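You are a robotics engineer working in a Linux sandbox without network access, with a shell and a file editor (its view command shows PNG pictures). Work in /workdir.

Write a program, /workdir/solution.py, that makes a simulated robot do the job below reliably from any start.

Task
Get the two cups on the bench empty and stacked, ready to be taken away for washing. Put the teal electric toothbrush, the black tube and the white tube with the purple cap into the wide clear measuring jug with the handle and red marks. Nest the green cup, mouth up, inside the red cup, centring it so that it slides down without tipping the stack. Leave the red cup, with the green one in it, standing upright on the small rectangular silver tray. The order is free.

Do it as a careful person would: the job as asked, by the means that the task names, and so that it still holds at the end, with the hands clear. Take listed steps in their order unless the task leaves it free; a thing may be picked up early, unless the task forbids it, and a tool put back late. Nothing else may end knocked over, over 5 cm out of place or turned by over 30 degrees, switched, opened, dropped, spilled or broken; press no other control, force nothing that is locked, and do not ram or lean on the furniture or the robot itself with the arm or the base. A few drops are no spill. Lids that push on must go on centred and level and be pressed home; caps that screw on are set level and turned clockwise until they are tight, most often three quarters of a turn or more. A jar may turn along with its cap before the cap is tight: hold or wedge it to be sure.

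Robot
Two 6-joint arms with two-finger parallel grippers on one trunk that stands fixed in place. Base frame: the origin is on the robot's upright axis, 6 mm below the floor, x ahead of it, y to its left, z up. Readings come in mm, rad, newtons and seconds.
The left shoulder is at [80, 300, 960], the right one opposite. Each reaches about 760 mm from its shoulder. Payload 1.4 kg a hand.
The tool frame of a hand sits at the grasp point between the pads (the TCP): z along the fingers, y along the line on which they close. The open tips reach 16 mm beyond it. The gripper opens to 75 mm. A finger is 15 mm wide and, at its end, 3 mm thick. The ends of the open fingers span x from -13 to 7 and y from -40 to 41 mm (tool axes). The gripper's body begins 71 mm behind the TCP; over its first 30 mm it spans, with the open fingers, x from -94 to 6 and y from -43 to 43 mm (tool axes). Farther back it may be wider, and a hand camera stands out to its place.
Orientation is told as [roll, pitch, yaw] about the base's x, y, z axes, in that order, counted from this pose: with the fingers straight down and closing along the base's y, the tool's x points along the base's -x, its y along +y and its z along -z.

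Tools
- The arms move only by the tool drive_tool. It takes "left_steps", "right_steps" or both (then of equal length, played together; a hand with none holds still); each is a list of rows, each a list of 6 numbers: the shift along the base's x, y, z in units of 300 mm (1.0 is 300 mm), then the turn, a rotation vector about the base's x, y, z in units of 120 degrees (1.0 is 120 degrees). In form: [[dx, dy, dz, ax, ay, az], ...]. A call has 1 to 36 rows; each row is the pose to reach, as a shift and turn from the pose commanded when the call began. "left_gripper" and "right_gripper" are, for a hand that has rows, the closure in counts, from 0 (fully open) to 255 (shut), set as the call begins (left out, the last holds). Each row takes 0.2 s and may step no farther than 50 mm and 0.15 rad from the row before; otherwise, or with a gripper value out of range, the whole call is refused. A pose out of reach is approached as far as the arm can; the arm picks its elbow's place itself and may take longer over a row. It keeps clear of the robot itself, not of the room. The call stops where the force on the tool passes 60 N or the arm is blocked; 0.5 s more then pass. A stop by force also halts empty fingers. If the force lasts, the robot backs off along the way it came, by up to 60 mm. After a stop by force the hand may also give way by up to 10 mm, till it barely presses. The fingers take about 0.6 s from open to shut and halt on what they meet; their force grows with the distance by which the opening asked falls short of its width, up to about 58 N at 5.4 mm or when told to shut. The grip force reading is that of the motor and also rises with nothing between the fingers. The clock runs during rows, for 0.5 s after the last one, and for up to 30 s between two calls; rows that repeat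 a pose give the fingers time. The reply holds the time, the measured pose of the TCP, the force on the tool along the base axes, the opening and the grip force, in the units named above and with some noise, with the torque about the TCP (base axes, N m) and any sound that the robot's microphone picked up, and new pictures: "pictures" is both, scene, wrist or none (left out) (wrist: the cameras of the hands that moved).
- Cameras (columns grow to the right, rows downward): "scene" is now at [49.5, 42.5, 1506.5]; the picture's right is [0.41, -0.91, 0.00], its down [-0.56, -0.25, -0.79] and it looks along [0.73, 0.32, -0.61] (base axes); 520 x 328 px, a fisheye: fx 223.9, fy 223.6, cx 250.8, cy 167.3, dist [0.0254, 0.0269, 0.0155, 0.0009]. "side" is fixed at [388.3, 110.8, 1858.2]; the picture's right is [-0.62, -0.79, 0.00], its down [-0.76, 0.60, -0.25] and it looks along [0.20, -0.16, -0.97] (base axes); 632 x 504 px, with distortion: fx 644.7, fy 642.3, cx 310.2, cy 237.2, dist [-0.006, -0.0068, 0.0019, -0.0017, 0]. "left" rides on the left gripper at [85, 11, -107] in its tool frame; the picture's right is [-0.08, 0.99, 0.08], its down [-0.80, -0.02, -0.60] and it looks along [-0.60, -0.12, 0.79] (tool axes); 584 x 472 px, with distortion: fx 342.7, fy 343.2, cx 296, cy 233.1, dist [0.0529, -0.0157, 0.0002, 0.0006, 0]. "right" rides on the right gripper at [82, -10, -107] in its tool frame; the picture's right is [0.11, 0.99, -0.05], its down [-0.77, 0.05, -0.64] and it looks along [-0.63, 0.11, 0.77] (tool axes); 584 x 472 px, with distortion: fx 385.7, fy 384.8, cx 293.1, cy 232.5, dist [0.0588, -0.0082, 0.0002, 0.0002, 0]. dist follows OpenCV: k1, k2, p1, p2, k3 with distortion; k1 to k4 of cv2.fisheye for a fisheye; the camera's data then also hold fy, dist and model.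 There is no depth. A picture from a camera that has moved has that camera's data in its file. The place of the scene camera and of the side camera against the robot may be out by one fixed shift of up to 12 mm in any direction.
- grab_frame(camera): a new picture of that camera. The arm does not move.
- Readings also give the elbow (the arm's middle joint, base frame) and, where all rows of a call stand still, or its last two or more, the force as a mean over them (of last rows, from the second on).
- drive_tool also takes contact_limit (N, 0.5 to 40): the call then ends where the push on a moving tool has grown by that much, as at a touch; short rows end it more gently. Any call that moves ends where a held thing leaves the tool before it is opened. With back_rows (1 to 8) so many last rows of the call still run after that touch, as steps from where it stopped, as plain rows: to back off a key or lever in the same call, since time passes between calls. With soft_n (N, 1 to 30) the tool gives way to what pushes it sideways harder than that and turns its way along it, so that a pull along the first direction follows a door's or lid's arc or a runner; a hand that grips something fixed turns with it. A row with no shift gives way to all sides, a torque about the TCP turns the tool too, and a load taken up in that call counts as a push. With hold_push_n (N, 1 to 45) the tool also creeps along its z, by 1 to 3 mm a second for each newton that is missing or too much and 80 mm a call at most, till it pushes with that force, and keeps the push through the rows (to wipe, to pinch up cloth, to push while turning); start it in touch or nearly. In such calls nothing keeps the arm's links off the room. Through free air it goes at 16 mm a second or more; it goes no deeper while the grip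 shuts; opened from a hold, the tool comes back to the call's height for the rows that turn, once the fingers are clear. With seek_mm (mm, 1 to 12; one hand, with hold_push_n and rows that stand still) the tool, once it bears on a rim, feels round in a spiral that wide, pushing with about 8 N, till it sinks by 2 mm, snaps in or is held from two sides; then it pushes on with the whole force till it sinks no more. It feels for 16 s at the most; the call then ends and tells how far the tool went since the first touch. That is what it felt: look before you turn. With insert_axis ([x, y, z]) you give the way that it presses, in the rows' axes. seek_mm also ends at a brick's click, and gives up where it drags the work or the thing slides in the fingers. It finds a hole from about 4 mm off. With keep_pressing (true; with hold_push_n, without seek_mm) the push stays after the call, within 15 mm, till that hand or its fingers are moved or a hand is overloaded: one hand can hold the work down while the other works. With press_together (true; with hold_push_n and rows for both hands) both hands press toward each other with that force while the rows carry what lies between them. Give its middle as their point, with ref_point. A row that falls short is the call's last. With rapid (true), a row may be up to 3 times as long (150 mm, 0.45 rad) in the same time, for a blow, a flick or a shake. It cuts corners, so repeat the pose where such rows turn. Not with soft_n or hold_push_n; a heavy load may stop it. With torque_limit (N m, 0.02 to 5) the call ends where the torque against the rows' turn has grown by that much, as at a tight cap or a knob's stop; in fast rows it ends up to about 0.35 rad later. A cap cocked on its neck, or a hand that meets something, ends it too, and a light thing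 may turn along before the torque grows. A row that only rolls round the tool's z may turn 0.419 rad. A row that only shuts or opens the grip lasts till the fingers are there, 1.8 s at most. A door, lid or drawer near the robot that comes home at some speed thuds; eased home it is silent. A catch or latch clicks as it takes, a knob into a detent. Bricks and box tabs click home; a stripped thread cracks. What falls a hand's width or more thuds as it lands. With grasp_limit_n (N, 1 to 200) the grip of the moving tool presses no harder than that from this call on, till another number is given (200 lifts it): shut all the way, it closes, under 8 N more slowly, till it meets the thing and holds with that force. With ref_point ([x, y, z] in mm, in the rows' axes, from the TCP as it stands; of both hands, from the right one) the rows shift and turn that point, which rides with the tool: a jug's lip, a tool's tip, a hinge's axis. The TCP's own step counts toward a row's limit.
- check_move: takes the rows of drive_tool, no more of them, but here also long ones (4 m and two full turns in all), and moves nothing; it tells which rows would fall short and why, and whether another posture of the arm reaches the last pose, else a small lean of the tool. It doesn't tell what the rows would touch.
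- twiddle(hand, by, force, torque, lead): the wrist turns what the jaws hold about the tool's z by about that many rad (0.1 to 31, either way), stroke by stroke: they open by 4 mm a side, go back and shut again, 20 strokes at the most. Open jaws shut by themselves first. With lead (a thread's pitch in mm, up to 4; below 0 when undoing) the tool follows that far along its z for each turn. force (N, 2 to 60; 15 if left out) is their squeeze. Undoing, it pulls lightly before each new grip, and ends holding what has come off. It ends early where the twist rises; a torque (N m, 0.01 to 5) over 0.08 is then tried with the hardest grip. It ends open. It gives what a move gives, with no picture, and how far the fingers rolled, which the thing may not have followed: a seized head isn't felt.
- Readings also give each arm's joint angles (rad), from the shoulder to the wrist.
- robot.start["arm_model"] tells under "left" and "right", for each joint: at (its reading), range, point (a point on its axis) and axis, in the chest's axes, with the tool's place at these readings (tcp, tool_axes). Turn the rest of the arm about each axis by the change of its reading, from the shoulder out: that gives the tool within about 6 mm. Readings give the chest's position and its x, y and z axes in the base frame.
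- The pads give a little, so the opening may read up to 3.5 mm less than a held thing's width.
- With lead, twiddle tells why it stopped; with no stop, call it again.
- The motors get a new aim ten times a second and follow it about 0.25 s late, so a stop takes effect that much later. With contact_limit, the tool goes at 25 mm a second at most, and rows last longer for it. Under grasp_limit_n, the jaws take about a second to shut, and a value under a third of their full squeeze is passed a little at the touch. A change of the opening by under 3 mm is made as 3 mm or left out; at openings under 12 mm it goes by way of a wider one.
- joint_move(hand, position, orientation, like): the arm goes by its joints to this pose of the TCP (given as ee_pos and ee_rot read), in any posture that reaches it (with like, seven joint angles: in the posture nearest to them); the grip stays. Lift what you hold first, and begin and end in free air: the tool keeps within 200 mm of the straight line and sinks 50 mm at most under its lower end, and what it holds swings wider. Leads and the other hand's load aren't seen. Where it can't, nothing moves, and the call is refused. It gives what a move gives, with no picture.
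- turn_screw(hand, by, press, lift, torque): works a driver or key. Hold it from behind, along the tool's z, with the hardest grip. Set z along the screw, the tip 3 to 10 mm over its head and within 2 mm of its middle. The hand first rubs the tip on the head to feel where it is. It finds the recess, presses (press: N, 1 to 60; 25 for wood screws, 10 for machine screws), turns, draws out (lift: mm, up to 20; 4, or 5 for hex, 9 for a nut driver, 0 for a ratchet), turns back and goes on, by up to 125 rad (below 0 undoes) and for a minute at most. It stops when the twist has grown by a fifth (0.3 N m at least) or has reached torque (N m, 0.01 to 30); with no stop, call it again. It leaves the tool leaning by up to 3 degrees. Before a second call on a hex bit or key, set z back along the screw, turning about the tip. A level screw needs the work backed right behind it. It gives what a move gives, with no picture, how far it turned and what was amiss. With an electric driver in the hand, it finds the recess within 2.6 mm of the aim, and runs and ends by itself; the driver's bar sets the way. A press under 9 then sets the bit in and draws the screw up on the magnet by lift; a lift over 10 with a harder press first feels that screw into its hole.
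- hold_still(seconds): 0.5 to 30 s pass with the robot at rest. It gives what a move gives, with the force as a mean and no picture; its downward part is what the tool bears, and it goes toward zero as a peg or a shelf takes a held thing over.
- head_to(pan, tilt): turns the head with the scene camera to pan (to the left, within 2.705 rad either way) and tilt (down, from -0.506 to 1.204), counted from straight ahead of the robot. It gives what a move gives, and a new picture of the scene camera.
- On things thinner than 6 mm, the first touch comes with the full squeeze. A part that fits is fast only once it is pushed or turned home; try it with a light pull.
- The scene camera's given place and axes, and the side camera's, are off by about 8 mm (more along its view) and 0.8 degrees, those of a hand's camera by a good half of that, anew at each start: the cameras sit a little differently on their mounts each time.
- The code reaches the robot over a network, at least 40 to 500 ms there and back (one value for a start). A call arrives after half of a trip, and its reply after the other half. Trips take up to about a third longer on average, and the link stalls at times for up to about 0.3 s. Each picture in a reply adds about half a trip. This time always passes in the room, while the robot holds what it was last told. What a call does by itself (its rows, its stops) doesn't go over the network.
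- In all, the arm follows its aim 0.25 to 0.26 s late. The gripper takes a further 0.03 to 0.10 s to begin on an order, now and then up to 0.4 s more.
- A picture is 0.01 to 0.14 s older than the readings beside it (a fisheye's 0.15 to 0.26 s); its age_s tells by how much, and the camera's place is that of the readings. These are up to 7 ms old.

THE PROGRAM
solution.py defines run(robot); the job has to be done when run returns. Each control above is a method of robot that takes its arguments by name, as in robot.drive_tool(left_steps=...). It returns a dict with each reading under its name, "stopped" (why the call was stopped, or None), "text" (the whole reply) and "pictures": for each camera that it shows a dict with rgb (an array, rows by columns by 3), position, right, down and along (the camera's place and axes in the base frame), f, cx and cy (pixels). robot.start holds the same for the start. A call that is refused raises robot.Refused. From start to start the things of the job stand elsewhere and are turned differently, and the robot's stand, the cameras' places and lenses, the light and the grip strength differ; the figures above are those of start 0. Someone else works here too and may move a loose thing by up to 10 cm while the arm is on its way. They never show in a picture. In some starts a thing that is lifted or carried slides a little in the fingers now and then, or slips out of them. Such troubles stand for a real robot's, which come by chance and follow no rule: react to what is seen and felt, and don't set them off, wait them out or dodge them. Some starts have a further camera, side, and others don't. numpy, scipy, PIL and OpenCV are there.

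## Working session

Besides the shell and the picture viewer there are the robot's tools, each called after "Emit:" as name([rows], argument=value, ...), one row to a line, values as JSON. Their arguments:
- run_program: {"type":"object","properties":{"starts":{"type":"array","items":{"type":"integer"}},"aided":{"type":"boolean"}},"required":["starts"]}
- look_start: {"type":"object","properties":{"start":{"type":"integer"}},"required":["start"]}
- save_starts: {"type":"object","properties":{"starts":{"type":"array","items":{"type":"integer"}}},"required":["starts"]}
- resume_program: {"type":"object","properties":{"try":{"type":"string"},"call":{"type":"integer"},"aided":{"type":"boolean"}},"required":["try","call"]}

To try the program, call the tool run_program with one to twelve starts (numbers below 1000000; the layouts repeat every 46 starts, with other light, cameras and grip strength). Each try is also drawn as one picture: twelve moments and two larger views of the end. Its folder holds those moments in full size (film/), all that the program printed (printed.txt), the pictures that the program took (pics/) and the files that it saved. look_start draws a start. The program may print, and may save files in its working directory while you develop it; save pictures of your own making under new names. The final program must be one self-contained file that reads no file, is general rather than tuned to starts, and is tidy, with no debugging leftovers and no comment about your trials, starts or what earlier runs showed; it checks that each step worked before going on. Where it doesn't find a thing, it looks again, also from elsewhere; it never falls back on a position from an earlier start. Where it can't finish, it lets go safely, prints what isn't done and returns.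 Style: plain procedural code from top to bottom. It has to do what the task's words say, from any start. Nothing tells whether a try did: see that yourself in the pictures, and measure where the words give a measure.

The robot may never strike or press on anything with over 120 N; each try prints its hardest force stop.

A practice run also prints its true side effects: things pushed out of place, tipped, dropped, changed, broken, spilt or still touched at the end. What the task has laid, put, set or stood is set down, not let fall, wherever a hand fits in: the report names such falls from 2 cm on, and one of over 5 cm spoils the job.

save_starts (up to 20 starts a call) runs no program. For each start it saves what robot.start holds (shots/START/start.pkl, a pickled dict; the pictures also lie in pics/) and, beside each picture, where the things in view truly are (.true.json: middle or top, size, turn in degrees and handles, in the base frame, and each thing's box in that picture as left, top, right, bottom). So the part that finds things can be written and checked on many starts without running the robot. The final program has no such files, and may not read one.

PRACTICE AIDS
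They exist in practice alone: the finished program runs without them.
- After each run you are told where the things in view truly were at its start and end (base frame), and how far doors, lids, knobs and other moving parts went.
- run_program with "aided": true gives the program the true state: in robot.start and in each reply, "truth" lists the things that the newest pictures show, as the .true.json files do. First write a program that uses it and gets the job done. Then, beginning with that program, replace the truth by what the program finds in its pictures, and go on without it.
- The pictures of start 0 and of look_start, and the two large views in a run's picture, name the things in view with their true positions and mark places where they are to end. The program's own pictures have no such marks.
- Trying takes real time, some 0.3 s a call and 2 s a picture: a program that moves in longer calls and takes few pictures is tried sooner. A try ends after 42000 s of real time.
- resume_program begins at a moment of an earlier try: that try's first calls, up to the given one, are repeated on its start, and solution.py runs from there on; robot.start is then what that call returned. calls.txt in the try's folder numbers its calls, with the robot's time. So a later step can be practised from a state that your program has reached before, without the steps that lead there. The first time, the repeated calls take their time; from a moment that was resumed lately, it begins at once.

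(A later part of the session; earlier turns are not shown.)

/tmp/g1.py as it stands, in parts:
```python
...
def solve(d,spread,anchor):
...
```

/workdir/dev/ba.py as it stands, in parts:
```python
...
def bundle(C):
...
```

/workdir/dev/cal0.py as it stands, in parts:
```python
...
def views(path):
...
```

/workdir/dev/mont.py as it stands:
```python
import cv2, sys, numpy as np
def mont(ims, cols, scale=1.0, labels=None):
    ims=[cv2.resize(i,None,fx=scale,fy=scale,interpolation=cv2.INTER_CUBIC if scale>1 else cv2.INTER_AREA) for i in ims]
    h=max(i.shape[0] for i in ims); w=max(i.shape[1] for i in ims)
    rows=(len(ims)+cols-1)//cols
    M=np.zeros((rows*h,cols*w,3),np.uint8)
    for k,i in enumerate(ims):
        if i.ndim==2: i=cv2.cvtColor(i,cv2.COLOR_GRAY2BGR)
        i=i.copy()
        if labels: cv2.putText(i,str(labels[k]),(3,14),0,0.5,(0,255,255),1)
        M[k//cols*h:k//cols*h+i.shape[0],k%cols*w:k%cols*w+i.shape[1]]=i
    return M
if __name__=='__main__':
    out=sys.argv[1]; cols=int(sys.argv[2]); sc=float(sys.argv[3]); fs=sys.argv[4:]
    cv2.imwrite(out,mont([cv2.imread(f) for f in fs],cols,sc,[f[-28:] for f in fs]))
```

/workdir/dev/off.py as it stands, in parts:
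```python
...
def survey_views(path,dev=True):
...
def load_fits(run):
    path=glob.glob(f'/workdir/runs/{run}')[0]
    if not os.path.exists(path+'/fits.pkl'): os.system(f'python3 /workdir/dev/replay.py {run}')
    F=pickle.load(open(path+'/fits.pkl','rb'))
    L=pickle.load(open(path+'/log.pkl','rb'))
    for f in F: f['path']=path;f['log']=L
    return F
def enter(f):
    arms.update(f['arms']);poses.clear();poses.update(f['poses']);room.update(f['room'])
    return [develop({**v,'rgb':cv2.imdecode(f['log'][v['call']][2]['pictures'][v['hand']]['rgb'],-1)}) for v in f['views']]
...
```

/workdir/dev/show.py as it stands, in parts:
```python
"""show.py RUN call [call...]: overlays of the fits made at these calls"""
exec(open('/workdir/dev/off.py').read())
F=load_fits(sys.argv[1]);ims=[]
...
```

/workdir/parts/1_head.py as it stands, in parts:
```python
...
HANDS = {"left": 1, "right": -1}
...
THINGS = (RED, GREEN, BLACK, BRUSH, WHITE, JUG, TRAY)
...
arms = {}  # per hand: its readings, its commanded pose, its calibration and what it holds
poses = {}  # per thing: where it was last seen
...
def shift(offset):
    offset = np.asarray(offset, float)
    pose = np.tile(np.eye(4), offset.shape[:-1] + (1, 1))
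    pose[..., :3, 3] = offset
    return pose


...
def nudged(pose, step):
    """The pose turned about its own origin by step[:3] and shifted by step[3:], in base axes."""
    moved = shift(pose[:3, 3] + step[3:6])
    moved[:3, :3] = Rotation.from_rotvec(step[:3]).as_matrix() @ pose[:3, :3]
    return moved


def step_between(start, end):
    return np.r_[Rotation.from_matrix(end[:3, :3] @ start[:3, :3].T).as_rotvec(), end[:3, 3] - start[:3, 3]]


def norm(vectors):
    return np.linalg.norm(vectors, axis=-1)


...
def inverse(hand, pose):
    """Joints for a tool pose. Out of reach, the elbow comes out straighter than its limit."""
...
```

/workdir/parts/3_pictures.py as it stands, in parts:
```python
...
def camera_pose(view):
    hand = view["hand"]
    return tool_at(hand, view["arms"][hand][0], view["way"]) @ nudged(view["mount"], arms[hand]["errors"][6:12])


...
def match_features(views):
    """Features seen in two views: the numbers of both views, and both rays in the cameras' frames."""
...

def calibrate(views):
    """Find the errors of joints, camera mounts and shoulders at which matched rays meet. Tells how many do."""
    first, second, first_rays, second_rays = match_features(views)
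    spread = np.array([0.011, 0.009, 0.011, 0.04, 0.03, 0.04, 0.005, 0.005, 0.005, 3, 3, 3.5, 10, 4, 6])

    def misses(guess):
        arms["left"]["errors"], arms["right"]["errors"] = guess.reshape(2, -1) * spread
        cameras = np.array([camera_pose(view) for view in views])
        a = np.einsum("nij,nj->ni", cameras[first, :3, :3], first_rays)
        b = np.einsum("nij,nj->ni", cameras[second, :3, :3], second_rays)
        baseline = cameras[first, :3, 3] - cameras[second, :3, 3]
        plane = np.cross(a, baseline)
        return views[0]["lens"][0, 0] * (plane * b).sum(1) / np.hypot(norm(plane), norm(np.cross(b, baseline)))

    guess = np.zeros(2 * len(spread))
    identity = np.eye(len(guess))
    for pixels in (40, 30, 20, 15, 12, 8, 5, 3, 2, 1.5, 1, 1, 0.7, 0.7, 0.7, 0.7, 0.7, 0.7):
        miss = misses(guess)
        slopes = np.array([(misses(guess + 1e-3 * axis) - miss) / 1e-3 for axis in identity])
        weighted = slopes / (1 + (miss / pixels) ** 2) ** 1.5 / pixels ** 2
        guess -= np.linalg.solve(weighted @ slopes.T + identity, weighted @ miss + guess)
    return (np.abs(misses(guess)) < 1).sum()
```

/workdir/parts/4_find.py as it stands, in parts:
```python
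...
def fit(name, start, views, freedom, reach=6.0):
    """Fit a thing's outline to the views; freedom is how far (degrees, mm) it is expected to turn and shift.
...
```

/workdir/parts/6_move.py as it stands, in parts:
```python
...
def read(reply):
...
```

View /tmp/a.png

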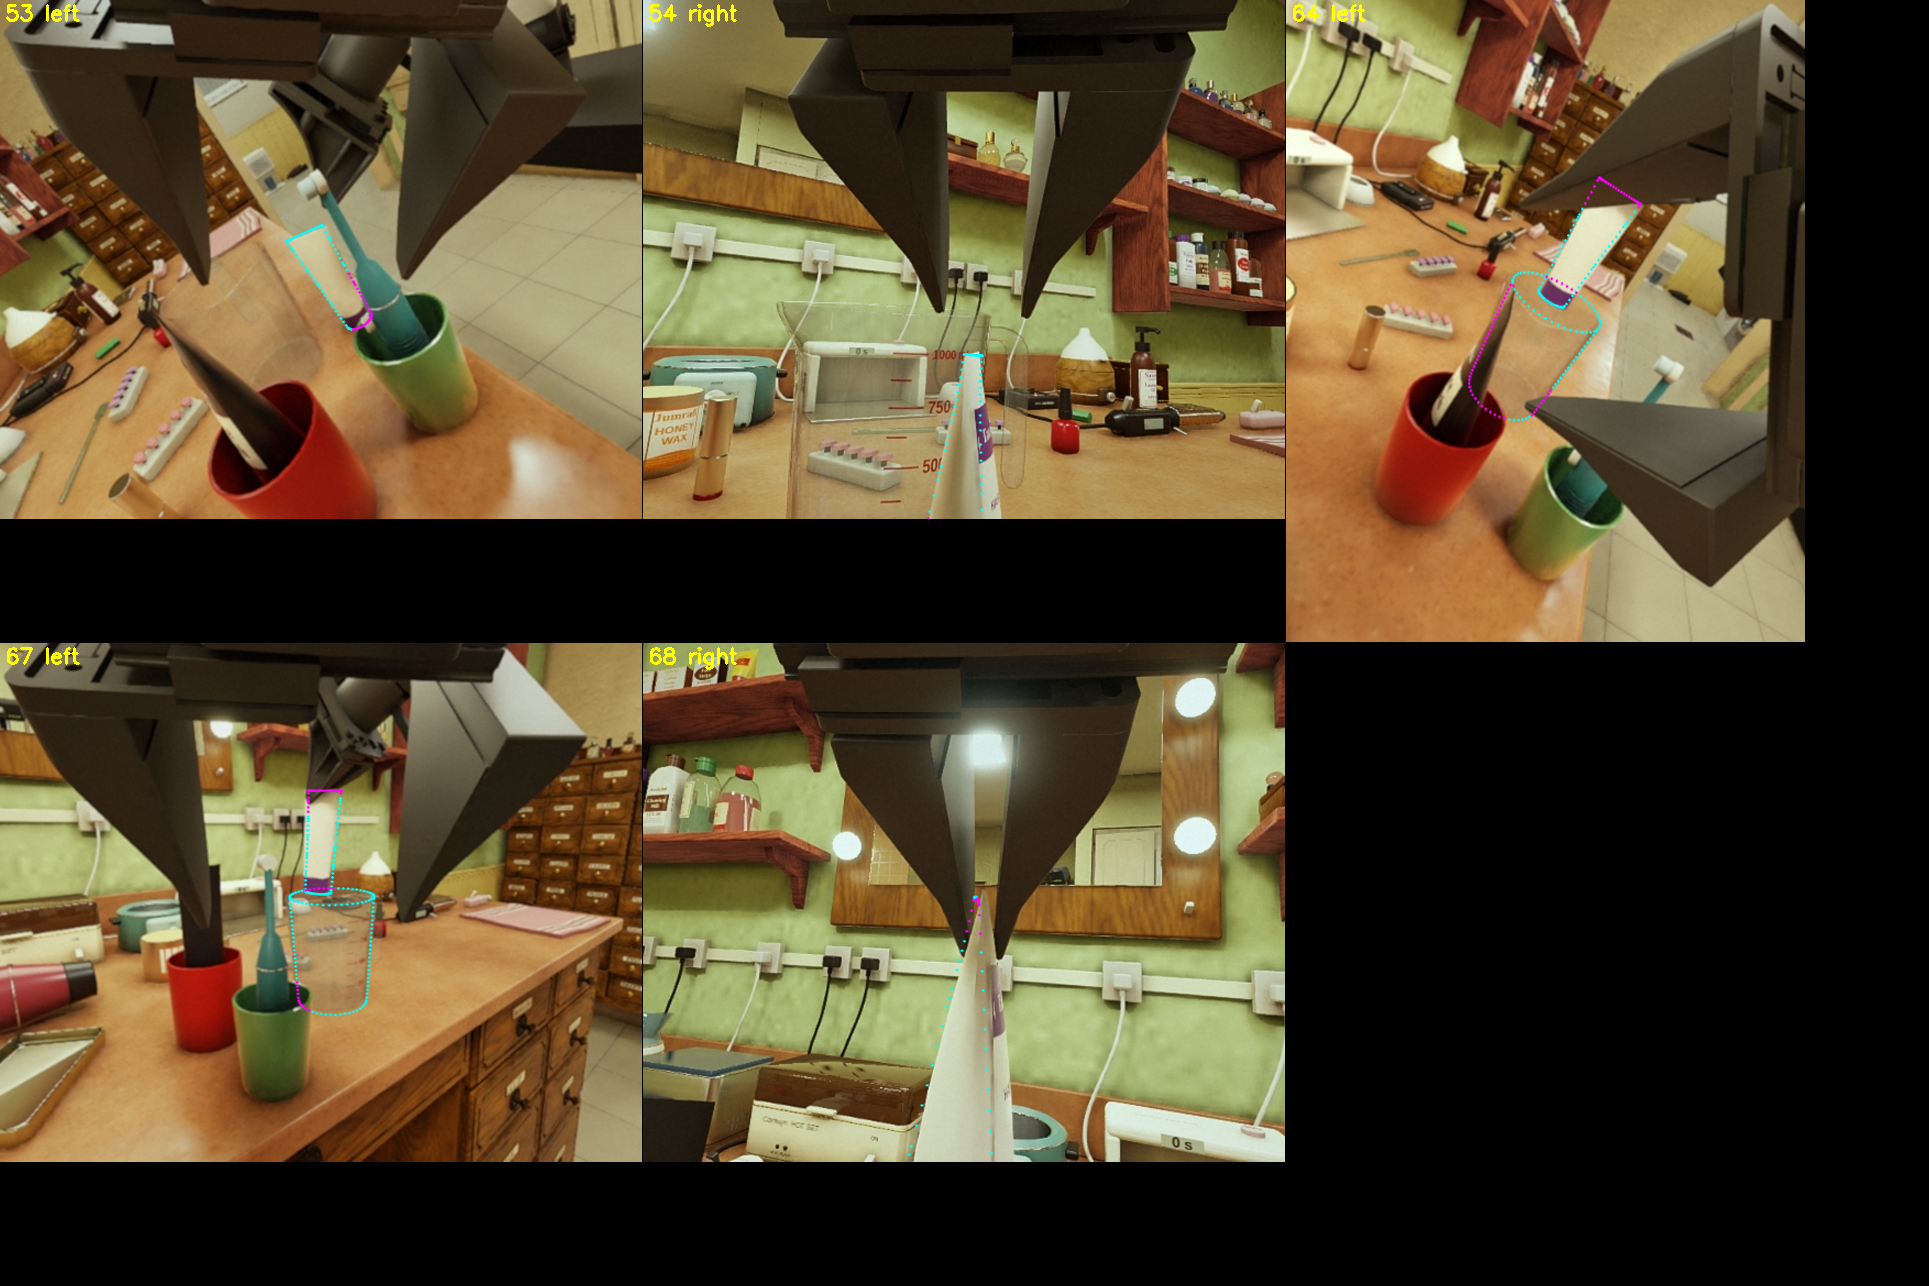

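```bash
cd /workdir && cat > /tmp/c.py <<'E'
exec(open('dev/off.py').read())
np.set_printoptions(precision=2)
F=load_fits('008_start0');V=enter(F[7]);E={h:arms[h]['errors'].copy() for h in HANDS}
for h in HANDS: print(np.degrees(E[h][:9]),E[h][9:])
for h,e in pickle.load(open('runs/006_start0/cal2.pkl','rb')).items(): print(np.degrees(e[:9]),e[9:])
for v in V[:9]: e=step_between(V[0]['mount'],v['mount']);print(np.degrees(e[:3]),e[3:],v['way'])
X=enter(F[8])+enter(F[9]);W=V+X
f,s,fr,sr=match_features(W);C=np.array([v['pose'] for v in W])
def miss(C):
    a=np.einsum("nij,nj->ni",C[f,:3,:3],fr);b=np.einsum("nij,nj->ni",C[s,:3,:3],sr);bl=C[f,:3,3]-C[s,:3,3];pl=np.cross(a,bl)
    return 380*(pl*b).sum(1)/np.hypot(norm(pl),norm(np.cross(b,bl)))
m=miss(C)
for k in range(len(W)): x=abs(m[(f==k)|(s==k)]);print(k,W[k]['hand'],len(x),(x<3).sum(),(x<1).sum(),np.median(x[x<3]).round(2),end=' | ')
print();V=enter(F[7])
for n in THINGS: print(n,[round(fit(n,poses[n],[v for v in V if v['hand'] in hs],(.01,.01,5,20,20,20))[1],2) for hs in(['left'],['right'],HANDS)],np.subtract(*[fit(n,poses[n],[v for v in V if v['hand']==h],(.01,.01,5,20,20,20))[0][:3,3] for h in HANDS]))
E
python3 /tmp/c.py | sed 's/np.float64//g'
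```

```text
[ 0.35  0.31 -0.45 -0.41  1.71  1.61 -0.4  -0.01  0.01] [ 0.4   0.61  2.46 -2.76  1.09  5.82]
[-0.46 -0.13 -1.45  2.37 -0.89  4.14 -0.5   0.26  0.29] [ -3.   -10.67  -2.29   4.97  -0.    -8.58]
[ 0.37  0.27 -0.05 -0.81  1.74  1.64 -0.31 -0.1  -0.02] [ 1.61  2.37  3.22 -4.48  0.01  6.58]
[-0.55 -0.2  -1.1   2.01 -0.84  4.53 -0.22  0.07  0.15] [-0.21 -3.65  1.45  4.45  0.06 -6.6 ]
[0. 0. 0.] [0. 0. 0.] [ 1. -1.  1. -1. -1.  1.]
[0.11 0.06 0.05] [0.27 0.37 0.07] [ 1.  1. -1.  1.  1. -1.]
[0.09 0.03 0.  ] [ 0.01  0.47 -0.17] [-1.  1. -1. -1. -1.  1.]
[0.02 0.03 0.02] [ 0.22  0.27 -0.03] [-1. -1.  1.  1. -1. -1.]
[-0.04  0.06 -0.02] [0.3  0.05 0.07] [-1.  1. -1.  1.  1. -1.]
[-0.02  0.06 -0.01] [ 0.13 -0.06  0.06] [-1. -1.  1. -1. -1. -1.]
[ 0.07 -0.05 -0.01] [0.28 0.37 0.17] [-1.  1. -1.  1. -1.  1.]
[0.09 0.03 0.02] [0.24 0.39 0.27] [ 1.  1. -1.  1.  1.  1.]
[-0.02 -0.03  0.01] [0.38 0.06 0.37] [-1. -1.  1. -1. -1.  1.]
0 left 1024 593 523 0.26 | 1 left 1131 649 568 0.33 | 2 left 953 441 389 0.31 | 3 left 879 406 362 0.27 | 4 left 1238 718 650 0.3 | 5 left 1223 657 500 0.4 | 6 left 1027 551 436 0.42 | 7 left 591 187 148 0.4 | 8 left 712 261 238 0.34 | 9 right 943 451 353 0.52 | 10 right 951 493 348 0.62 | 11 right 694 312 195 0.77 | 12 right 618 219 148 0.72 | 13 right 833 411 255 0.78 | 14 right 834 383 245 0.69 | 15 right 962 486 404 0.34 | 16 right 518 155 90 0.8 | 17 right 475 108 55 0.94 | 18 left 749 334 305 0.21 | 19 right 797 334 286 0.33 | 20 left 858 466 417 0.24 | 21 left 897 466 425 0.25 | 22 right 917 433 296 0.68 | 
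red cup [(0.72), (0.51), (0.64)] [-3.86  2.62  2.54]
green cup [(0.44), (0.38), (0.42)] [-4.11  3.63  5.29]
black tube [(0.58), (0.59), (0.6)] [-2.25  2.46  2.23]
toothbrush [(0.59), (0.41), (0.52)] [-3.26  4.58  1.73]
white tube [(0.59), (0.51), (0.54)] [-4.92  9.75  5.88]
jug [(0.42), (0.44), (0.42)] [-3.72  6.15  5.11]Traceback (most recent call last):
  File "/tmp/c.py", line 15, in <module>
    for n in THINGS: print(n,[round(fit(n,poses[n],[v for v in V if v['hand'] in hs],(.01,.01,5,20,20,20))[1],2) for hs in(['left'],['right'],HANDS)],np.subtract(*[fit(n,poses[n],[v for v in V if v['hand']==h],(.01,.01,5,20,20,20))[0][:3,3] for h in HANDS]))
                                          ~~~~~^^^
KeyError: 'tray'
```

```bash
cd /workdir && cat > /tmp/c2.py <<'E'
exec(open('dev/off.py').read())
np.set_printoptions(precision=2)
F=load_fits('008_start0');V=enter(F[7])
src=open('parts/3_pictures.py').read();src=src[src.index('def calibrate'):]
exec(src.replace('0.7, 0.7):','0.7, 0.7)+(1.5,)*10+(1,)*10:').replace('        guess -=','        print(pixels,(abs(miss)<1).sum(),(abs(miss)<.5).sum(),guess[15:]);globals().update(m=miss,f=first,s=second,fr=first_rays,sr=second_rays)\n        guess -='))
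calibrate(V)
for v in V[9:]: e=step_between(V[9]['mount'],v['mount']);print(np.degrees(e[:3]),e[3:],v['way'])
for i in range(18): print(*[(f'{np.median(abs(x[abs(x)<4])):.1f}' if (abs(x)<4).sum()>10 else ' - ') for j in range(18) for x in [m[(f==min(i,j))&(s==max(i,j))]]])
E
python3 /tmp/c2.py | sed 's/np.float64//g'
```

```text
40 320 138 [0. 0. 0. 0. 0. 0. 0. 0. 0. 0. 0. 0. 0. 0. 0.]
30 1005 486 [-0.34  0.9  -0.33  0.08 -0.15  0.89  0.11 -0.19  0.41  0.27 -1.43 -0.51 -0.12 -0.23 -0.01]
20 1563 892 [-0.55  1.2  -0.36  0.1  -0.28  1.2  -0.17 -0.05  0.57  0.21 -2.04 -0.53  0.09 -0.11  0.16]
15 1865 1132 [-0.76  1.3  -0.39  0.13 -0.4   1.38 -0.48  0.21  0.68  0.14 -2.47 -0.53  0.12 -0.18  0.1 ]
12 1984 1256 [-0.84  1.26 -0.42  0.16 -0.46  1.48 -0.75  0.41  0.76  0.06 -2.75 -0.51  0.05 -0.06 -0.01]
8 2041 1326 [-0.87  1.19 -0.46  0.18 -0.49  1.54 -0.94  0.54  0.8   0.01 -2.94 -0.52  0.04 -0.04 -0.1 ]
5 2116 1391 [-0.85  1.1  -0.62  0.26 -0.51  1.6  -1.15  0.67  0.85 -0.06 -3.11 -0.58  0.09  0.01 -0.19]
3 2223 1463 [-0.82  0.93 -0.94  0.39 -0.52  1.66 -1.35  0.75  0.89 -0.2  -3.24 -0.63  0.15  0.04 -0.34]
2 2295 1562 [-0.78  0.64 -1.31  0.56 -0.52  1.71 -1.52  0.8   0.93 -0.45 -3.36 -0.59  0.21  0.   -0.6 ]
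1.5 2344 1616 [-0.76  0.42 -1.58  0.68 -0.51  1.74 -1.63  0.82  0.95 -0.66 -3.43 -0.49  0.26 -0.07 -0.78]
1 2376 1625 [-0.75  0.25 -1.75  0.76 -0.51  1.76 -1.7   0.84  0.97 -0.82 -3.49 -0.4   0.34 -0.1  -0.93]
1 2380 1647 [-0.74  0.11 -1.94  0.85 -0.51  1.77 -1.73  0.86  0.98 -0.91 -3.51 -0.41  0.41 -0.09 -1.1 ]
0.7 2383 1665 [-0.74  0.01 -2.07  0.91 -0.51  1.78 -1.74  0.87  0.98 -0.95 -3.52 -0.45  0.43 -0.09 -1.19]
0.7 2387 1681 [-0.73 -0.06 -2.19  0.96 -0.51  1.79 -1.74  0.88  0.98 -0.98 -3.53 -0.51  0.48 -0.06 -1.32]
0.7 2397 1679 [-0.73 -0.11 -2.27  0.99 -0.51  1.79 -1.74  0.89  0.99 -0.99 -3.54 -0.55  0.49 -0.05 -1.38]
0.7 2397 1686 [-0.73 -0.14 -2.32  1.01 -0.51  1.8  -1.74  0.89  0.99 -0.99 -3.54 -0.58  0.5  -0.05 -1.41]
0.7 2397 1696 [-0.73 -0.17 -2.34  1.03 -0.51  1.8  -1.73  0.9   0.99 -1.   -3.54 -0.61  0.5  -0.04 -1.43]
0.7 2401 1703 [-0.73 -0.2  -2.34  1.03 -0.51  1.8  -1.73  0.9   0.99 -1.   -3.55 -0.63  0.5  -0.03 -1.43]
1.5 2401 1712 [-0.74 -0.25 -2.31  1.03 -0.52  1.81 -1.73  0.91  1.   -1.   -3.56 -0.65  0.5  -0.   -1.43]
1.5 2398 1697 [-0.76 -0.17 -2.11  0.96 -0.51  1.79 -1.74  0.91  0.99 -0.99 -3.55 -0.55  0.41 -0.06 -1.21]
1.5 2385 1680 [-0.76 -0.14 -2.01  0.92 -0.51  1.79 -1.74  0.9   0.99 -0.99 -3.55 -0.5   0.4  -0.07 -1.16]
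1.5 2386 1681 [-0.76 -0.12 -1.95  0.9  -0.51  1.78 -1.75  0.9   0.99 -0.99 -3.55 -0.46  0.4  -0.08 -1.13]
1.5 2385 1680 [-0.76 -0.11 -1.92  0.89 -0.51  1.78 -1.75  0.89  0.99 -0.99 -3.55 -0.44  0.39 -0.08 -1.11]
1.5 2389 1676 [-0.76 -0.1  -1.9   0.88 -0.51  1.78 -1.75  0.89  0.99 -1.   -3.56 -0.42  0.39 -0.09 -1.1 ]
1.5 2390 1678 [-0.76 -0.09 -1.88  0.87 -0.51  1.78 -1.76  0.89  0.99 -1.   -3.56 -0.4   0.39 -0.09 -1.09]
1.5 2390 1677 [-0.76 -0.08 -1.87  0.87 -0.51  1.78 -1.76  0.89  0.99 -1.   -3.56 -0.39  0.4  -0.1  -1.08]
1.5 2391 1673 [-0.76 -0.08 -1.87  0.86 -0.51  1.78 -1.76  0.88  0.99 -1.01 -3.56 -0.37  0.4  -0.1  -1.08]
1.5 2392 1673 [-0.75 -0.07 -1.87  0.86 -0.51  1.78 -1.76  0.88  0.99 -1.01 -3.56 -0.36  0.4  -0.11 -1.08]
1 2391 1671 [-0.75 -0.06 -1.87  0.86 -0.51  1.78 -1.76  0.88  0.99 -1.01 -3.56 -0.35  0.4  -0.12 -1.07]
1 2386 1682 [-0.74 -0.1  -1.94  0.89 -0.51  1.78 -1.77  0.88  0.99 -1.05 -3.57 -0.35  0.44 -0.09 -1.16]
1 2395 1687 [-0.74 -0.13 -1.97  0.91 -0.51  1.78 -1.78  0.88  1.   -1.07 -3.58 -0.33  0.44 -0.08 -1.18]
1 2394 1694 [-0.74 -0.15 -1.97  0.91 -0.51  1.79 -1.78  0.88  1.   -1.09 -3.59 -0.32  0.44 -0.08 -1.19]
1 2404 1700 [-0.74 -0.17 -1.94  0.91 -0.51  1.79 -1.78  0.88  1.   -1.11 -3.6  -0.3   0.44 -0.07 -1.18]
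1 2407 1696 [-0.74 -0.2  -1.91  0.91 -0.51  1.79 -1.79  0.88  1.   -1.12 -3.61 -0.29  0.43 -0.05 -1.17]
1 2405 1696 [-0.74 -0.22 -1.87  0.9  -0.51  1.79 -1.79  0.88  1.   -1.13 -3.61 -0.28  0.43 -0.04 -1.17]
1 2400 1695 [-0.74 -0.23 -1.84  0.9  -0.51  1.79 -1.79  0.88  1.01 -1.14 -3.62 -0.27  0.43 -0.03 -1.17]
1 2398 1695 [-0.74 -0.24 -1.82  0.89 -0.51  1.79 -1.8   0.88  1.01 -1.14 -3.62 -0.26  0.43 -0.02 -1.17]
1 2397 1698 [-0.74 -0.25 -1.8   0.89 -0.51  1.79 -1.8   0.88  1.01 -1.15 -3.63 -0.26  0.43 -0.02 -1.17]
[0. 0. 0.] [0. 0. 0.] [-1. -1.  1. -1.  1. -1.]
[-0.    0.03  0.03] [-0.32 -0.05 -0.13] [-1.  1. -1.  1. -1.  1.]
[-0.   -0.01 -0.  ] [0.01 0.28 0.19] [ 1.  1. -1. -1.  1. -1.]
[0.   0.02 0.06] [-0.07  0.35  0.05] [ 1. -1.  1.  1.  1.  1.]
[-0.04  0.02  0.01] [-0.24  0.14  0.08] [ 1.  1. -1.  1. -1.  1.]
[-0.1   0.01 -0.  ] [0.03 0.1  0.01] [ 1. -1.  1. -1.  1.  1.]
[-0.05  0.05  0.02] [-0.36 -0.01  0.  ] [ 1.  1. -1.  1.  1. -1.]
[-0.04  0.04 -0.03] [ 0.06  0.3  -0.02] [-1.  1. -1.  1. -1. -1.]
[-0.01  0.06  0.03] [-0.27  0.28  0.1 ] [ 1. -1.  1. -1.  1. -1.]
 -  0.2 0.3 0.2 0.3 0.3 0.4  -   -  0.6 1.7  -   -  0.9 0.6 0.2  -   - 
0.2  -  0.4 0.3 0.2 0.3 0.3  -   -  0.6 0.7  -   -   -  0.6 0.4  -   - 
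0.3 0.4  -  0.3 0.3 0.2  -   -  0.4  -   -   -   -   -   -   -   -   - 
0.2 0.3 0.3  -  0.2 0.5  -  0.2  -   -   -   -   -   -   -  0.4  -   - 
0.3 0.2 0.3 0.2  -  0.4 0.5 0.5 0.3  -   -   -   -   -   -  0.5  -   - 
0.3 0.3 0.2 0.5 0.4  -  0.3 0.3  -  0.8 0.5  -   -   -  1.4 0.5 1.3  - 
0.4 0.3  -   -  0.5 0.3  -  0.5  -  0.3 0.7 0.2  -  0.8 1.0 0.4  -   - 
 -   -   -  0.2 0.5 0.3 0.5  -   -   -   -   -   -   -   -   -  0.7  - 
 -   -  0.4  -  0.3  -   -   -   -   -   -   -   -   -   -   -   -   - 
0.6 0.6  -   -   -  0.8 0.3  -   -   -  0.5 0.8 0.5 0.4 0.5 0.6 0.5  - 
1.7 0.7  -   -   -  0.5 0.7  -   -  0.5  -  0.6 0.6 0.4 0.9 0.3  -   - 
 -   -   -   -   -   -  0.2  -   -  0.8 0.6  -  0.9 0.7 0.9  -   -   - 
 -   -   -   -   -   -   -   -   -  0.5 0.6 0.9  -  0.7  -   -  0.9  - 
0.9  -   -   -   -   -  0.8  -   -  0.4 0.4 0.7 0.7  -  1.2  -   -  1.2
0.6 0.6  -   -   -  1.4 1.0  -   -  0.5 0.9 0.9  -  1.2  -  0.4 2.3  - 
0.2 0.4  -  0.4 0.5 0.5 0.4  -   -  0.6 0.3  -   -   -  0.4  -   -   - 
 -   -   -   -   -  1.3  -  0.7  -  0.5  -   -  0.9  -  2.3  -   -   - 
 -   -   -   -   -   -   -   -   -   -   -   -   -  1.2  -   -   -   - 
```

```bash
cd /workdir && cat > /tmp/c3.py <<'E'
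exec(open('dev/off.py').read())
np.set_printoptions(precision=2)
from ba import bundle
def res(V):
    C=[dict(rgb=v['rgb'],f=v['lens'][0,0],fy=v['lens'][1,1],cx=v['lens'][0,2],cy=v['lens'][1,2],dist=v['dist'],position=v['pose'][:3,3],right=v['pose'][:3,0],down=v['pose'][:3,1],along=v['pose'][:3,2]) for v in V]
    R,t,X=bundle(C);out=[]
    for v,r,p in zip(V,R,t):
        T=shift(p);T[:3,:3]=r.T;out.append(T)
    return np.array(out)
A,_=survey_views('runs/006_start0');E={h:arms[h]['errors'] for h in HANDS}
F=load_fits('008_start0');B=enter(F[7])+enter(F[8])+enter(F[9])
for h in HANDS: arms[h]['errors']=E[h]
for v in B: v['pose']=camera_pose(v)
T=res(A+B);P=np.array([v['pose'] for v in A+B])
a,b=T[:18,:3,3],P[:18,:3,3];Rg=Rotation.from_matrix(P[:18,:3,:3]@np.swapaxes(T[:18,:3,:3],1,2)).mean().as_matrix();s=(b-b.mean(0)).std()/(a-a.mean(0)).std()
T[:,:3,3]=(T[:,:3,3]-a.mean(0))@Rg.T*s+b.mean(0);T[:,:3,:3]=Rg@T[:,:3,:3]
def e(k):
    v=(A+B)[k];h=v['hand'];M=np.linalg.inv(nudged(v['mount'],E[h][6:12]));return np.degrees(inverse(h,T[k]@M)-inverse(h,P[k]@M))
for k in range(23): print(k,e(k) if k<18 else '',e(k+18),B[k]['way'].round().astype(int),np.degrees(B[k]['arms'][B[k]['hand']][0]).round().astype(int))
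E
python3 /tmp/c3.py | sed 's/np.float64//g'
```

```text
pts 1830 med err 0.24354113701512292 inl/cam [243 263 168 161 311 280 210  58 109 152 164 152 105 204 152 163  67  58 262 265 183 162 313 270 194  57 118 152 146 154  88 212 167 176  65  65  93 104 125 159 116]
0 [-0.36 -0.04  0.66 -0.78 -0.24 -0.32] [-0.33  0.04  0.61 -0.78 -0.27 -0.28] [ 1 -1  1 -1 -1  1] [ 10 -39 140  30   0  50]
1 [-0.14  0.38  0.34 -0.9   0.21 -0.07] [-0.17  0.34  0.35 -0.93  0.21 -0.11] [ 1  1 -1  1  1 -1] [52 12 89 82 55 43]
2 [ 0.22 -1.    2.51 -1.78  0.24 -0.02] [ 0.39 -0.92  1.97 -1.17  0.27  0.15] [-1  1 -1 -1 -1  1] [ 26  13  57  72  47 111]
3 [-0.06  0.14  0.2  -0.41 -0.06 -0.03] [-0.14  0.12  0.23 -0.43 -0.08 -0.09] [-1 -1  1  1 -1 -1] [ 0 -1 82 77 10 23]
4 [ 0.31 -0.09  0.51 -0.08  0.22  0.65] [ 0.3  -0.19  0.79 -0.31  0.22  0.64] [-1  1 -1  1  1 -1] [ -8  28  46  81  53 -26]
5 [ 0.1   0.11  0.36 -0.64  0.08  0.15] [ 0.15  0.16  0.38 -0.72  0.14  0.17] [-1 -1  1 -1 -1 -1] [-45 -16 137   5 -12 -94]
6 [-0.03  0.36 -0.19  0.01 -0.17 -0.1 ] [-0.08  0.41 -0.23  0.01 -0.16 -0.13] [-1  1 -1  1 -1  1] [-61  10  94  72 -51 -84]
7 [ 0.09  0.06  0.13 -0.26  0.07  0.08] [ 0.11 -0.02  0.4  -0.49  0.05  0.12] [ 1  1 -1  1  1  1] [-41  16  70  79 -16 -33]
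8 [ 0.13 -0.43  1.48 -1.41 -0.01  0.24] [ 0.15 -0.37  1.4  -1.41  0.01  0.26] [-1 -1  1 -1 -1  1] [-48   9  75  64 -19  58]
9 [ 0.3  -0.74  0.21  0.5   0.22  0.23] [ 0.2  -0.69  0.09  0.63  0.18  0.18] [-1 -1  1 -1  1 -1] [-10 -39 140  29   1 -50]
10 [ 0.41 -0.59 -0.2   0.06  0.21  0.87] [ 0.33 -0.63 -0.12  0.09  0.21  0.81] [-1  1 -1  1 -1  1] [-52  12  88  82 -55 -43]
11 [-0.74  0.42 -0.35  0.73 -0.57 -0.9 ] [-0.57  0.68 -0.48  0.46 -0.51 -0.75] [ 1  1 -1 -1  1 -1] [ -25   13   57   72  -47 -111]
12 [ 0.53 -0.13 -0.47  0.65  0.4   0.56] [ 0.45 -0.08 -0.51  0.66  0.31  0.46] [ 1 -1  1  1  1  1] [ -1  -1  81  77 -11 -24]
13 [ 0.01  2.39 -5.61  3.83  0.   -0.27] [-0.    2.84 -6.4   4.19 -0.01 -0.28] [ 1  1 -1  1 -1  1] [  8  28  45  81 -53  26]
14 [-0.47 -0.74 -1.01  1.94 -0.69 -0.01] [-0.49 -0.72 -0.96  1.9  -0.71 -0.04] [ 1 -1  1 -1  1  1] [ 44 -16 136   6  11  93]
15 [-0.06  0.31 -0.66  0.46 -0.04  0.05] [-0.05  0.37 -0.68  0.44 -0.06  0.05] [ 1  1 -1  1  1 -1] [61 10 93 72 52 84]
16 [ 0.14  0.29 -1.04  0.98 -0.18  0.16] [ 0.18  0.19 -0.94  0.96 -0.14  0.15] [-1  1 -1  1 -1 -1] [41 16 70 79 16 34]
17 [-0.16 -1.67  2.58 -1.24 -0.33 -0.19] [-0.29 -1.65  2.49 -1.21 -0.45 -0.3 ] [ 1 -1  1 -1  1 -1] [ 48   8  76  64  19 -58]
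18  [ 0.37 -0.55  1.09 -0.6   0.18  0.31] [-1  1 -1 -1  1  1] [-17  35  54  59  25  84]
19  [ 0.25  0.33 -0.67  0.74  0.19  0.56] [ 1  1  1 -1  1  1] [38 22 91 33 54 47]
20  [ 0.26 -0.36  1.07 -0.96  0.16  0.1 ] [ 1 -1  1 -1 -1  1] [-14  23  78  25  22  92]
21  [ 0.2   0.05  0.14 -0.26  0.11  0.17] [-1 -1  1  1 -1 -1] [-35  -7 105  41  -5  -6]
22  [ 0.38 -0.89  1.92 -1.17  0.31  0.36] [-1  1 -1 -1 -1 -1] [20 39 42 38  4 -3]
```

```bash
cd /workdir && cat >> /tmp/c3.py <<'E'
pickle.dump((T,[{k:v[k] for k in('hand','mount','way','arms')} for v in A+B],E),open('/tmp/ba0.pkl','wb'))
E
python3 /tmp/c3.py >/dev/null; cat > /tmp/c4.py <<'E'
exec(open('dev/off.py').read())
np.set_printoptions(precision=2)
from scipy.optimize import least_squares
T,V,E=pickle.load(open('/tmp/ba0.pkl','rb'))
sp=np.array([0.011, 0.009, 0.011, 0.04, 0.03, 0.04, 0.005, 0.005, 0.005, 3, 3, 3.5, 10, 4, 6])
for h in HANDS: arms[h]={}
def f(x):
    arms['left']['errors'],arms['right']['errors']=x[:30].reshape(2,-1)*sp
    G=nudged(np.eye(4),x[30:36]*[.01,.01,.01,10,10,10]);U=T.copy();U[:,:3,3]*=1+x[36]*.01
    return np.array([step_between(camera_pose(v),G@t) for v,t in zip(V,U)])*[57.3,57.3,57.3,1,1,1]
x=least_squares(lambda x:np.r_[(f(x)*[10,10,10,1,1,1]).ravel(),x[:30]],np.zeros(37)).x
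r=f(x)
for h in HANDS: e=arms[h]['errors'];print(np.degrees(e[:9]),e[9:])
for k in range(18,41):print(k-18,r[k],V[k]['way'].round().astype(int),np.degrees(V[k]['arms'][V[k]['hand']][0]).round().astype(int))
E
python3 /tmp/c4.py
```

```text
[ 0.3   0.34 -0.34 -0.7   1.74  1.77 -0.39 -0.09 -0.01] [ 1.92  2.02  0.44 -3.73  2.62  1.84]
[-0.45 -0.28 -0.06  1.07 -0.97  4.91 -0.03  0.08  0.06] [ 2.07  0.77 -0.11  3.73 -2.62 -1.84]
0 [-0.08 -0.01  0.04  0.35  0.35 -0.69] [ 1 -1  1 -1 -1  1] [ 10 -39 140  30   0  50]
1 [-0.13 -0.16 -0.11  1.84  0.61 -0.8 ] [ 1  1 -1  1  1 -1] [52 12 89 82 55 43]
2 [-0.05 -0.06  0.13 -1.42  0.97  1.3 ] [-1  1 -1 -1 -1  1] [ 26  13  57  72  47 111]
3 [ 0.03  0.08  0.02  0.37 -0.61  0.57] [-1 -1  1  1 -1 -1] [ 0 -1 82 77 10 23]
4 [-0.04 -0.03 -0.11 -0.69 -0.33  0.66] [-1  1 -1  1  1 -1] [ -8  28  46  81  53 -26]
5 [-0.02 -0.09 -0.03 -0.52 -0.79 -0.59] [-1 -1  1 -1 -1 -1] [-45 -16 137   5 -12 -94]
6 [ 0.22 -0.14 -0.   -0.36 -0.13  0.27] [-1  1 -1  1 -1  1] [-61  10  94  72 -51 -84]
7 [-0.01  0.01  0.05 -0.42 -0.09 -0.26] [ 1  1 -1  1  1  1] [-41  16  70  79 -16 -33]
8 [-0.03 -0.13 -0.02  0.78 -0.82 -1.66] [-1 -1  1 -1 -1  1] [-48   9  75  64 -19  58]
9 [-0.06  0.15 -0.07 -0.93  0.58  2.01] [-1 -1  1 -1  1 -1] [-10 -39 140  29   1 -50]
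10 [-0.17  0.01 -0.1  -0.09  0.6  -1.61] [-1  1 -1  1 -1  1] [-52  12  88  82 -55 -43]
11 [-0.09  0.08  0.08  1.09 -0.35 -0.26] [ 1  1 -1 -1  1 -1] [ -25   13   57   72  -47 -111]
12 [-0.07  0.12 -0.01 -0.6   0.46  0.28] [ 1 -1  1  1  1  1] [ -1  -1  81  77 -11 -24]
13 [0.03 0.06 0.02 1.12 0.35 0.28] [ 1  1 -1  1 -1  1] [  8  28  45  81 -53  26]
14 [ 0.11  0.07 -0.07  0.04 -0.15  0.23] [ 1 -1  1 -1  1  1] [ 44 -16 136   6  11  93]
15 [-0.08 -0.01  0.02  0.12 -0.31  0.25] [ 1  1 -1  1  1 -1] [61 10 93 72 52 84]
16 [ 0.13  0.13  0.15 -0.39 -1.87  1.41] [-1  1 -1  1 -1 -1] [41 16 70 79 16 34]
17 [ 0.25  0.02  0.16  0.63 -0.36 -1.96] [ 1 -1  1 -1  1 -1] [ 48   8  76  64  19 -58]
18 [ 0.04  0.05  0.05 -0.56  1.34  1.23] [-1  1 -1 -1  1  1] [-17  35  54  59  25  84]
19 [-0.06 -0.06 -0.12  0.08  0.43  0.02] [ 1  1  1 -1  1  1] [38 22 91 33 54 47]
20 [-0.01 -0.05  0.08 -0.09  0.54  0.74] [ 1 -1  1 -1 -1  1] [-14  23  78  25  22  92]
21 [ 0.03  0.08  0.01  0.11 -0.04  0.79] [-1 -1  1  1 -1 -1] [-35  -7 105  41  -5  -6]
22 [ 0.11 -0.21 -0.09  0.3   0.46 -2.07] [-1  1 -1 -1 -1 -1] [20 39 42 38  4 -3]
```

```bash
cd /workdir && cat >> /tmp/c4.py <<'E'
pickle.dump(x[:30],open('/tmp/x0.pkl','wb'))
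E
python3 /tmp/c4.py > /dev/null; cat > /tmp/c2.py <<'E'
exec(open('dev/off.py').read())
np.set_printoptions(precision=2)
F=load_fits('008_start0');V=enter(F[7])
src=open('parts/3_pictures.py').read();src=src[src.index('def calibrate'):]
X0=pickle.load(open('/tmp/x0.pkl','rb'))
src=src.replace('        guess -=','        print(pixels,(abs(miss)<1).sum(),(abs(miss)<.5).sum(),guess[15:]);globals().update(m=miss,f=first,s=second,fr=first_rays,sr=second_rays)\n        guess -=')
exec(src.replace('40, 30, 20, 15, 12, 8, 5, 3,','').replace('np.zeros(2 * len(spread))','X0.copy()'));calibrate(V)
print()
exec(src.replace('/ pixels ** 2','/ pixels ** 4'));calibrate(V)
E
python3 /tmp/c2.py | sed 's/np.float64//g'
```

```text
2 2444 1409 [-0.71 -0.54 -0.09  0.47 -0.56  2.14 -0.09  0.29  0.21  0.69  0.26 -0.03  0.37 -0.65 -0.31]
1.5 2675 1987 [-0.81 -0.27 -1.21  0.71 -0.52  2.04 -0.09  0.48  0.27  0.06 -0.04  0.06  0.4  -0.32 -0.67]
1 2693 2066 [-0.8  -0.23 -1.37  0.75 -0.5   2.04 -0.05  0.54  0.26 -0.1   0.05  0.16  0.42 -0.29 -0.76]
1 2696 2101 [-0.8  -0.16 -1.56  0.79 -0.5   2.03 -0.08  0.61  0.27 -0.22  0.    0.1   0.41 -0.24 -0.82]
0.7 2699 2106 [-0.81 -0.13 -1.65  0.81 -0.5   2.03 -0.1   0.66  0.27 -0.31 -0.02  0.07  0.41 -0.21 -0.84]
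0.7 2699 2104 [-0.8  -0.12 -1.69  0.81 -0.5   2.04 -0.11  0.67  0.28 -0.33 -0.02  0.07  0.4  -0.21 -0.85]
0.7 2696 2113 [-0.79 -0.12 -1.68  0.81 -0.5   2.04 -0.11  0.66  0.27 -0.35  0.    0.1   0.39 -0.22 -0.86]
0.7 2696 2107 [-0.79 -0.13 -1.66  0.8  -0.49  2.04 -0.11  0.66  0.27 -0.37  0.03  0.13  0.38 -0.23 -0.86]
0.7 2695 2108 [-0.78 -0.14 -1.64  0.8  -0.49  2.05 -0.1   0.66  0.27 -0.39  0.06  0.15  0.37 -0.23 -0.86]
0.7 2692 2112 [-0.78 -0.15 -1.63  0.8  -0.49  2.05 -0.1   0.66  0.26 -0.42  0.07  0.17  0.37 -0.23 -0.86]

40 320 138 [0. 0. 0. 0. 0. 0. 0. 0. 0. 0. 0. 0. 0. 0. 0.]
30 314 140 [ 0.    0.    0.    0.01 -0.    0.01  0.    0.    0.    0.   -0.    0.    0.   -0.   -0.01]
20 319 149 [ 0.    0.01  0.01  0.02 -0.01  0.04  0.01  0.    0.01  0.   -0.01  0.    0.   -0.   -0.01]
15 369 153 [-0.    0.03  0.02  0.06 -0.04  0.14  0.03  0.    0.02 -0.01 -0.03  0.   -0.   -0.   -0.02]
12 479 211 [-0.01  0.06  0.04  0.11 -0.09  0.33  0.06  0.    0.05 -0.02 -0.06 -0.   -0.01 -0.01 -0.03]
8 650 339 [-0.03  0.09  0.07  0.18 -0.15  0.59  0.12 -0.    0.1  -0.03 -0.12  0.   -0.01 -0.01 -0.04]
5 934 480 [-0.16  0.15  0.08  0.26 -0.25  1.05  0.22 -0.03  0.2  -0.03 -0.34  0.02 -0.01  0.01 -0.07]
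3 1645 904 [-0.47  0.25  0.02  0.3  -0.37  1.49  0.2   0.01  0.33  0.01 -0.69  0.06  0.09  0.06 -0.11]
2 2330 1535 [-0.81  0.2  -0.21  0.38 -0.45  1.75 -0.03  0.28  0.39  0.07 -0.85  0.12  0.25  0.12 -0.24]
1.5 2569 1862 [-0.92  0.15 -0.69  0.51 -0.48  1.88 -0.16  0.45  0.38 -0.05 -0.7   0.25  0.36  0.08 -0.45]
1 2640 2015 [-0.86  0.1  -1.06  0.61 -0.49  1.95 -0.17  0.51  0.35 -0.1  -0.46  0.29  0.41 -0.12 -0.59]
1 2678 2052 [-0.83 -0.01 -1.47  0.74 -0.49  1.98 -0.18  0.53  0.33 -0.21 -0.3   0.26  0.42 -0.16 -0.79]
0.7 2684 2071 [-0.8  -0.09 -1.54  0.76 -0.49  2.01 -0.16  0.55  0.3  -0.26 -0.16  0.25  0.41 -0.23 -0.83]
0.7 2687 2094 [-0.78 -0.13 -1.63  0.79 -0.49  2.03 -0.15  0.58  0.3  -0.33 -0.06  0.23  0.4  -0.25 -0.88]
0.7 2687 2095 [-0.77 -0.13 -1.69  0.81 -0.49  2.03 -0.15  0.59  0.3  -0.35 -0.05  0.21  0.4  -0.26 -0.91]
0.7 2689 2096 [-0.77 -0.13 -1.72  0.82 -0.49  2.03 -0.16  0.59  0.29 -0.36 -0.04  0.19  0.39 -0.27 -0.92]
0.7 2688 2096 [-0.76 -0.14 -1.73  0.82 -0.49  2.04 -0.16  0.59  0.29 -0.36 -0.03  0.19  0.39 -0.27 -0.93]
0.7 2687 2098 [-0.76 -0.14 -1.72  0.82 -0.5   2.04 -0.16  0.59  0.29 -0.36 -0.02  0.19  0.39 -0.28 -0.93]
```

```bash
cd /workdir && cat > /tmp/c5.py <<'E'
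exec(open('dev/off.py').read())
np.set_printoptions(precision=2)
D=[(d['V'],d['M']) for d in pickle.load(open('/tmp/gauge.pkl','rb'))]
F=load_fits('008_start0');V=enter(F[7]);D.append((V,match_features(V)))
spread=np.array([0.011, 0.009, 0.011, 0.04, 0.03, 0.04, 0.005, 0.005, 0.005, 3, 3, 3.5, 10, 4, 6])
def cal(views,M,power,inner,ransac,sched):
    first, second, first_rays, second_rays = M
    keep=np.ones(len(first))
    if ransac:
        keep[:]=0
        for p in np.unique(first*100+second):
            k=np.flatnonzero(first*100+second==p)
            if len(k)>=12:
                m=cv2.findEssentialMat(first_rays[k,:2]/first_rays[k,2:],second_rays[k,:2]/second_rays[k,2:],np.eye(3),cv2.RANSAC,0.999,1/400)[1]
                if m is not None and m.sum()>=12: keep[k]=m[:,0]
    def misses(guess):
        arms["left"]["errors"], arms["right"]["errors"] = guess.reshape(2, -1) * spread
        cameras = np.array([camera_pose(view) for view in views])
        a = np.einsum("nij,nj->ni", cameras[first, :3, :3], first_rays)
        b = np.einsum("nij,nj->ni", cameras[second, :3, :3], second_rays)
        baseline = cameras[first, :3, 3] - cameras[second, :3, 3]
        plane = np.cross(a, baseline)
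        return views[0]["lens"][0, 0] * (plane * b).sum(1) / np.hypot(norm(plane), norm(np.cross(b, baseline)))
    guess = np.zeros(30);identity = np.eye(30)
    for pixels in sched:
        miss = misses(guess)
        slopes = np.array([(misses(guess + 1e-3 * axis) - miss) / 1e-3 for axis in identity])
        miss=miss-guess@slopes
        for _ in range(inner):
            weighted = slopes*keep / (1 + ((miss+guess@slopes) / pixels) ** 2) ** 1.5 / max(pixels,1) ** power
            guess = -np.linalg.solve(weighted @ slopes.T + identity, weighted @ miss)
    m=abs(misses(guess));return f'{(m<1).sum()}/{(m<.5).sum()} {abs(guess).max():.1f}'
S=(20,12,8,5,3,2,1.5,1,.7)
for V,M in D:
    t=time.time();print(*[cal(V,M,*a) for a in[(2,8,0,S),(3,8,0,S),(4,8,0,S),(2,8,1,S),(3,8,1,S),(4,8,1,S)]],round(time.time()-t),sep=' | ',flush=True)
E
python3 /tmp/c5.py
```

```text
2512/1953 2.0 | 2547/2055 2.1 | 2546/2050 2.1 | 2536/2052 2.1 | 2536/2052 2.1 | 2531/2068 2.1 | 43
3860/2765 2.7 | 3855/2756 2.7 | 3926/2809 2.3 | 3931/2837 2.2 | 3925/2834 2.2 | 3948/2846 1.7 | 35
2581/1946 3.4 | 2595/2003 3.4 | 2594/2003 3.4 | 2584/1982 3.4 | 2586/1979 3.4 | 2586/1979 3.4 | 52
2655/1940 1.5 | 2663/1937 1.5 | 2669/1972 1.5 | 2657/1977 2.0 | 2674/2010 2.1 | 2674/2010 2.1 | 40
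2885/2224 2.3 | 2885/2166 2.9 | 2883/2169 2.8 | 2861/2151 2.6 | 2882/2189 2.6 | 2882/2188 2.6 | 40
2082/1553 2.8 | 2082/1552 2.8 | 2085/1557 2.8 | 2086/1559 2.7 | 2086/1559 2.7 | 2081/1560 2.7 | 33
2705/2083 2.0 | 2699/2113 1.9 | 2701/2114 1.9 | 2701/2085 1.9 | 2694/2099 1.8 | 2692/2099 1.8 | 40
2837/2010 2.4 | 2900/2088 2.5 | 2900/2088 2.5 | 2873/2125 2.8 | 2873/2125 2.8 | 2873/2125 2.7 | 39
3348/2561 2.2 | 3344/2554 2.1 | 3344/2554 2.1 | 3338/2540 2.2 | 3335/2553 2.1 | 3335/2553 2.1 | 38
3032/2471 1.9 | 3060/2529 1.4 | 3056/2519 1.4 | 3030/2475 2.1 | 3064/2547 1.6 | 3064/2547 1.6 | 27
2099/1489 2.0 | 2175/1539 1.8 | 2169/1545 1.9 | 2212/1660 1.8 | 2211/1659 1.8 | 2210/1653 1.8 | 47
2425/1768 3.4 | 2732/2060 2.4 | 2742/2094 2.4 | 2727/1968 2.4 | 2712/1971 2.4 | 2714/1970 2.4 | 32
2670/2133 2.1 | 2636/2055 2.0 | 2671/2122 2.1 | 2670/2162 2.1 | 2668/2165 2.1 | 2668/2164 2.1 | 40
```

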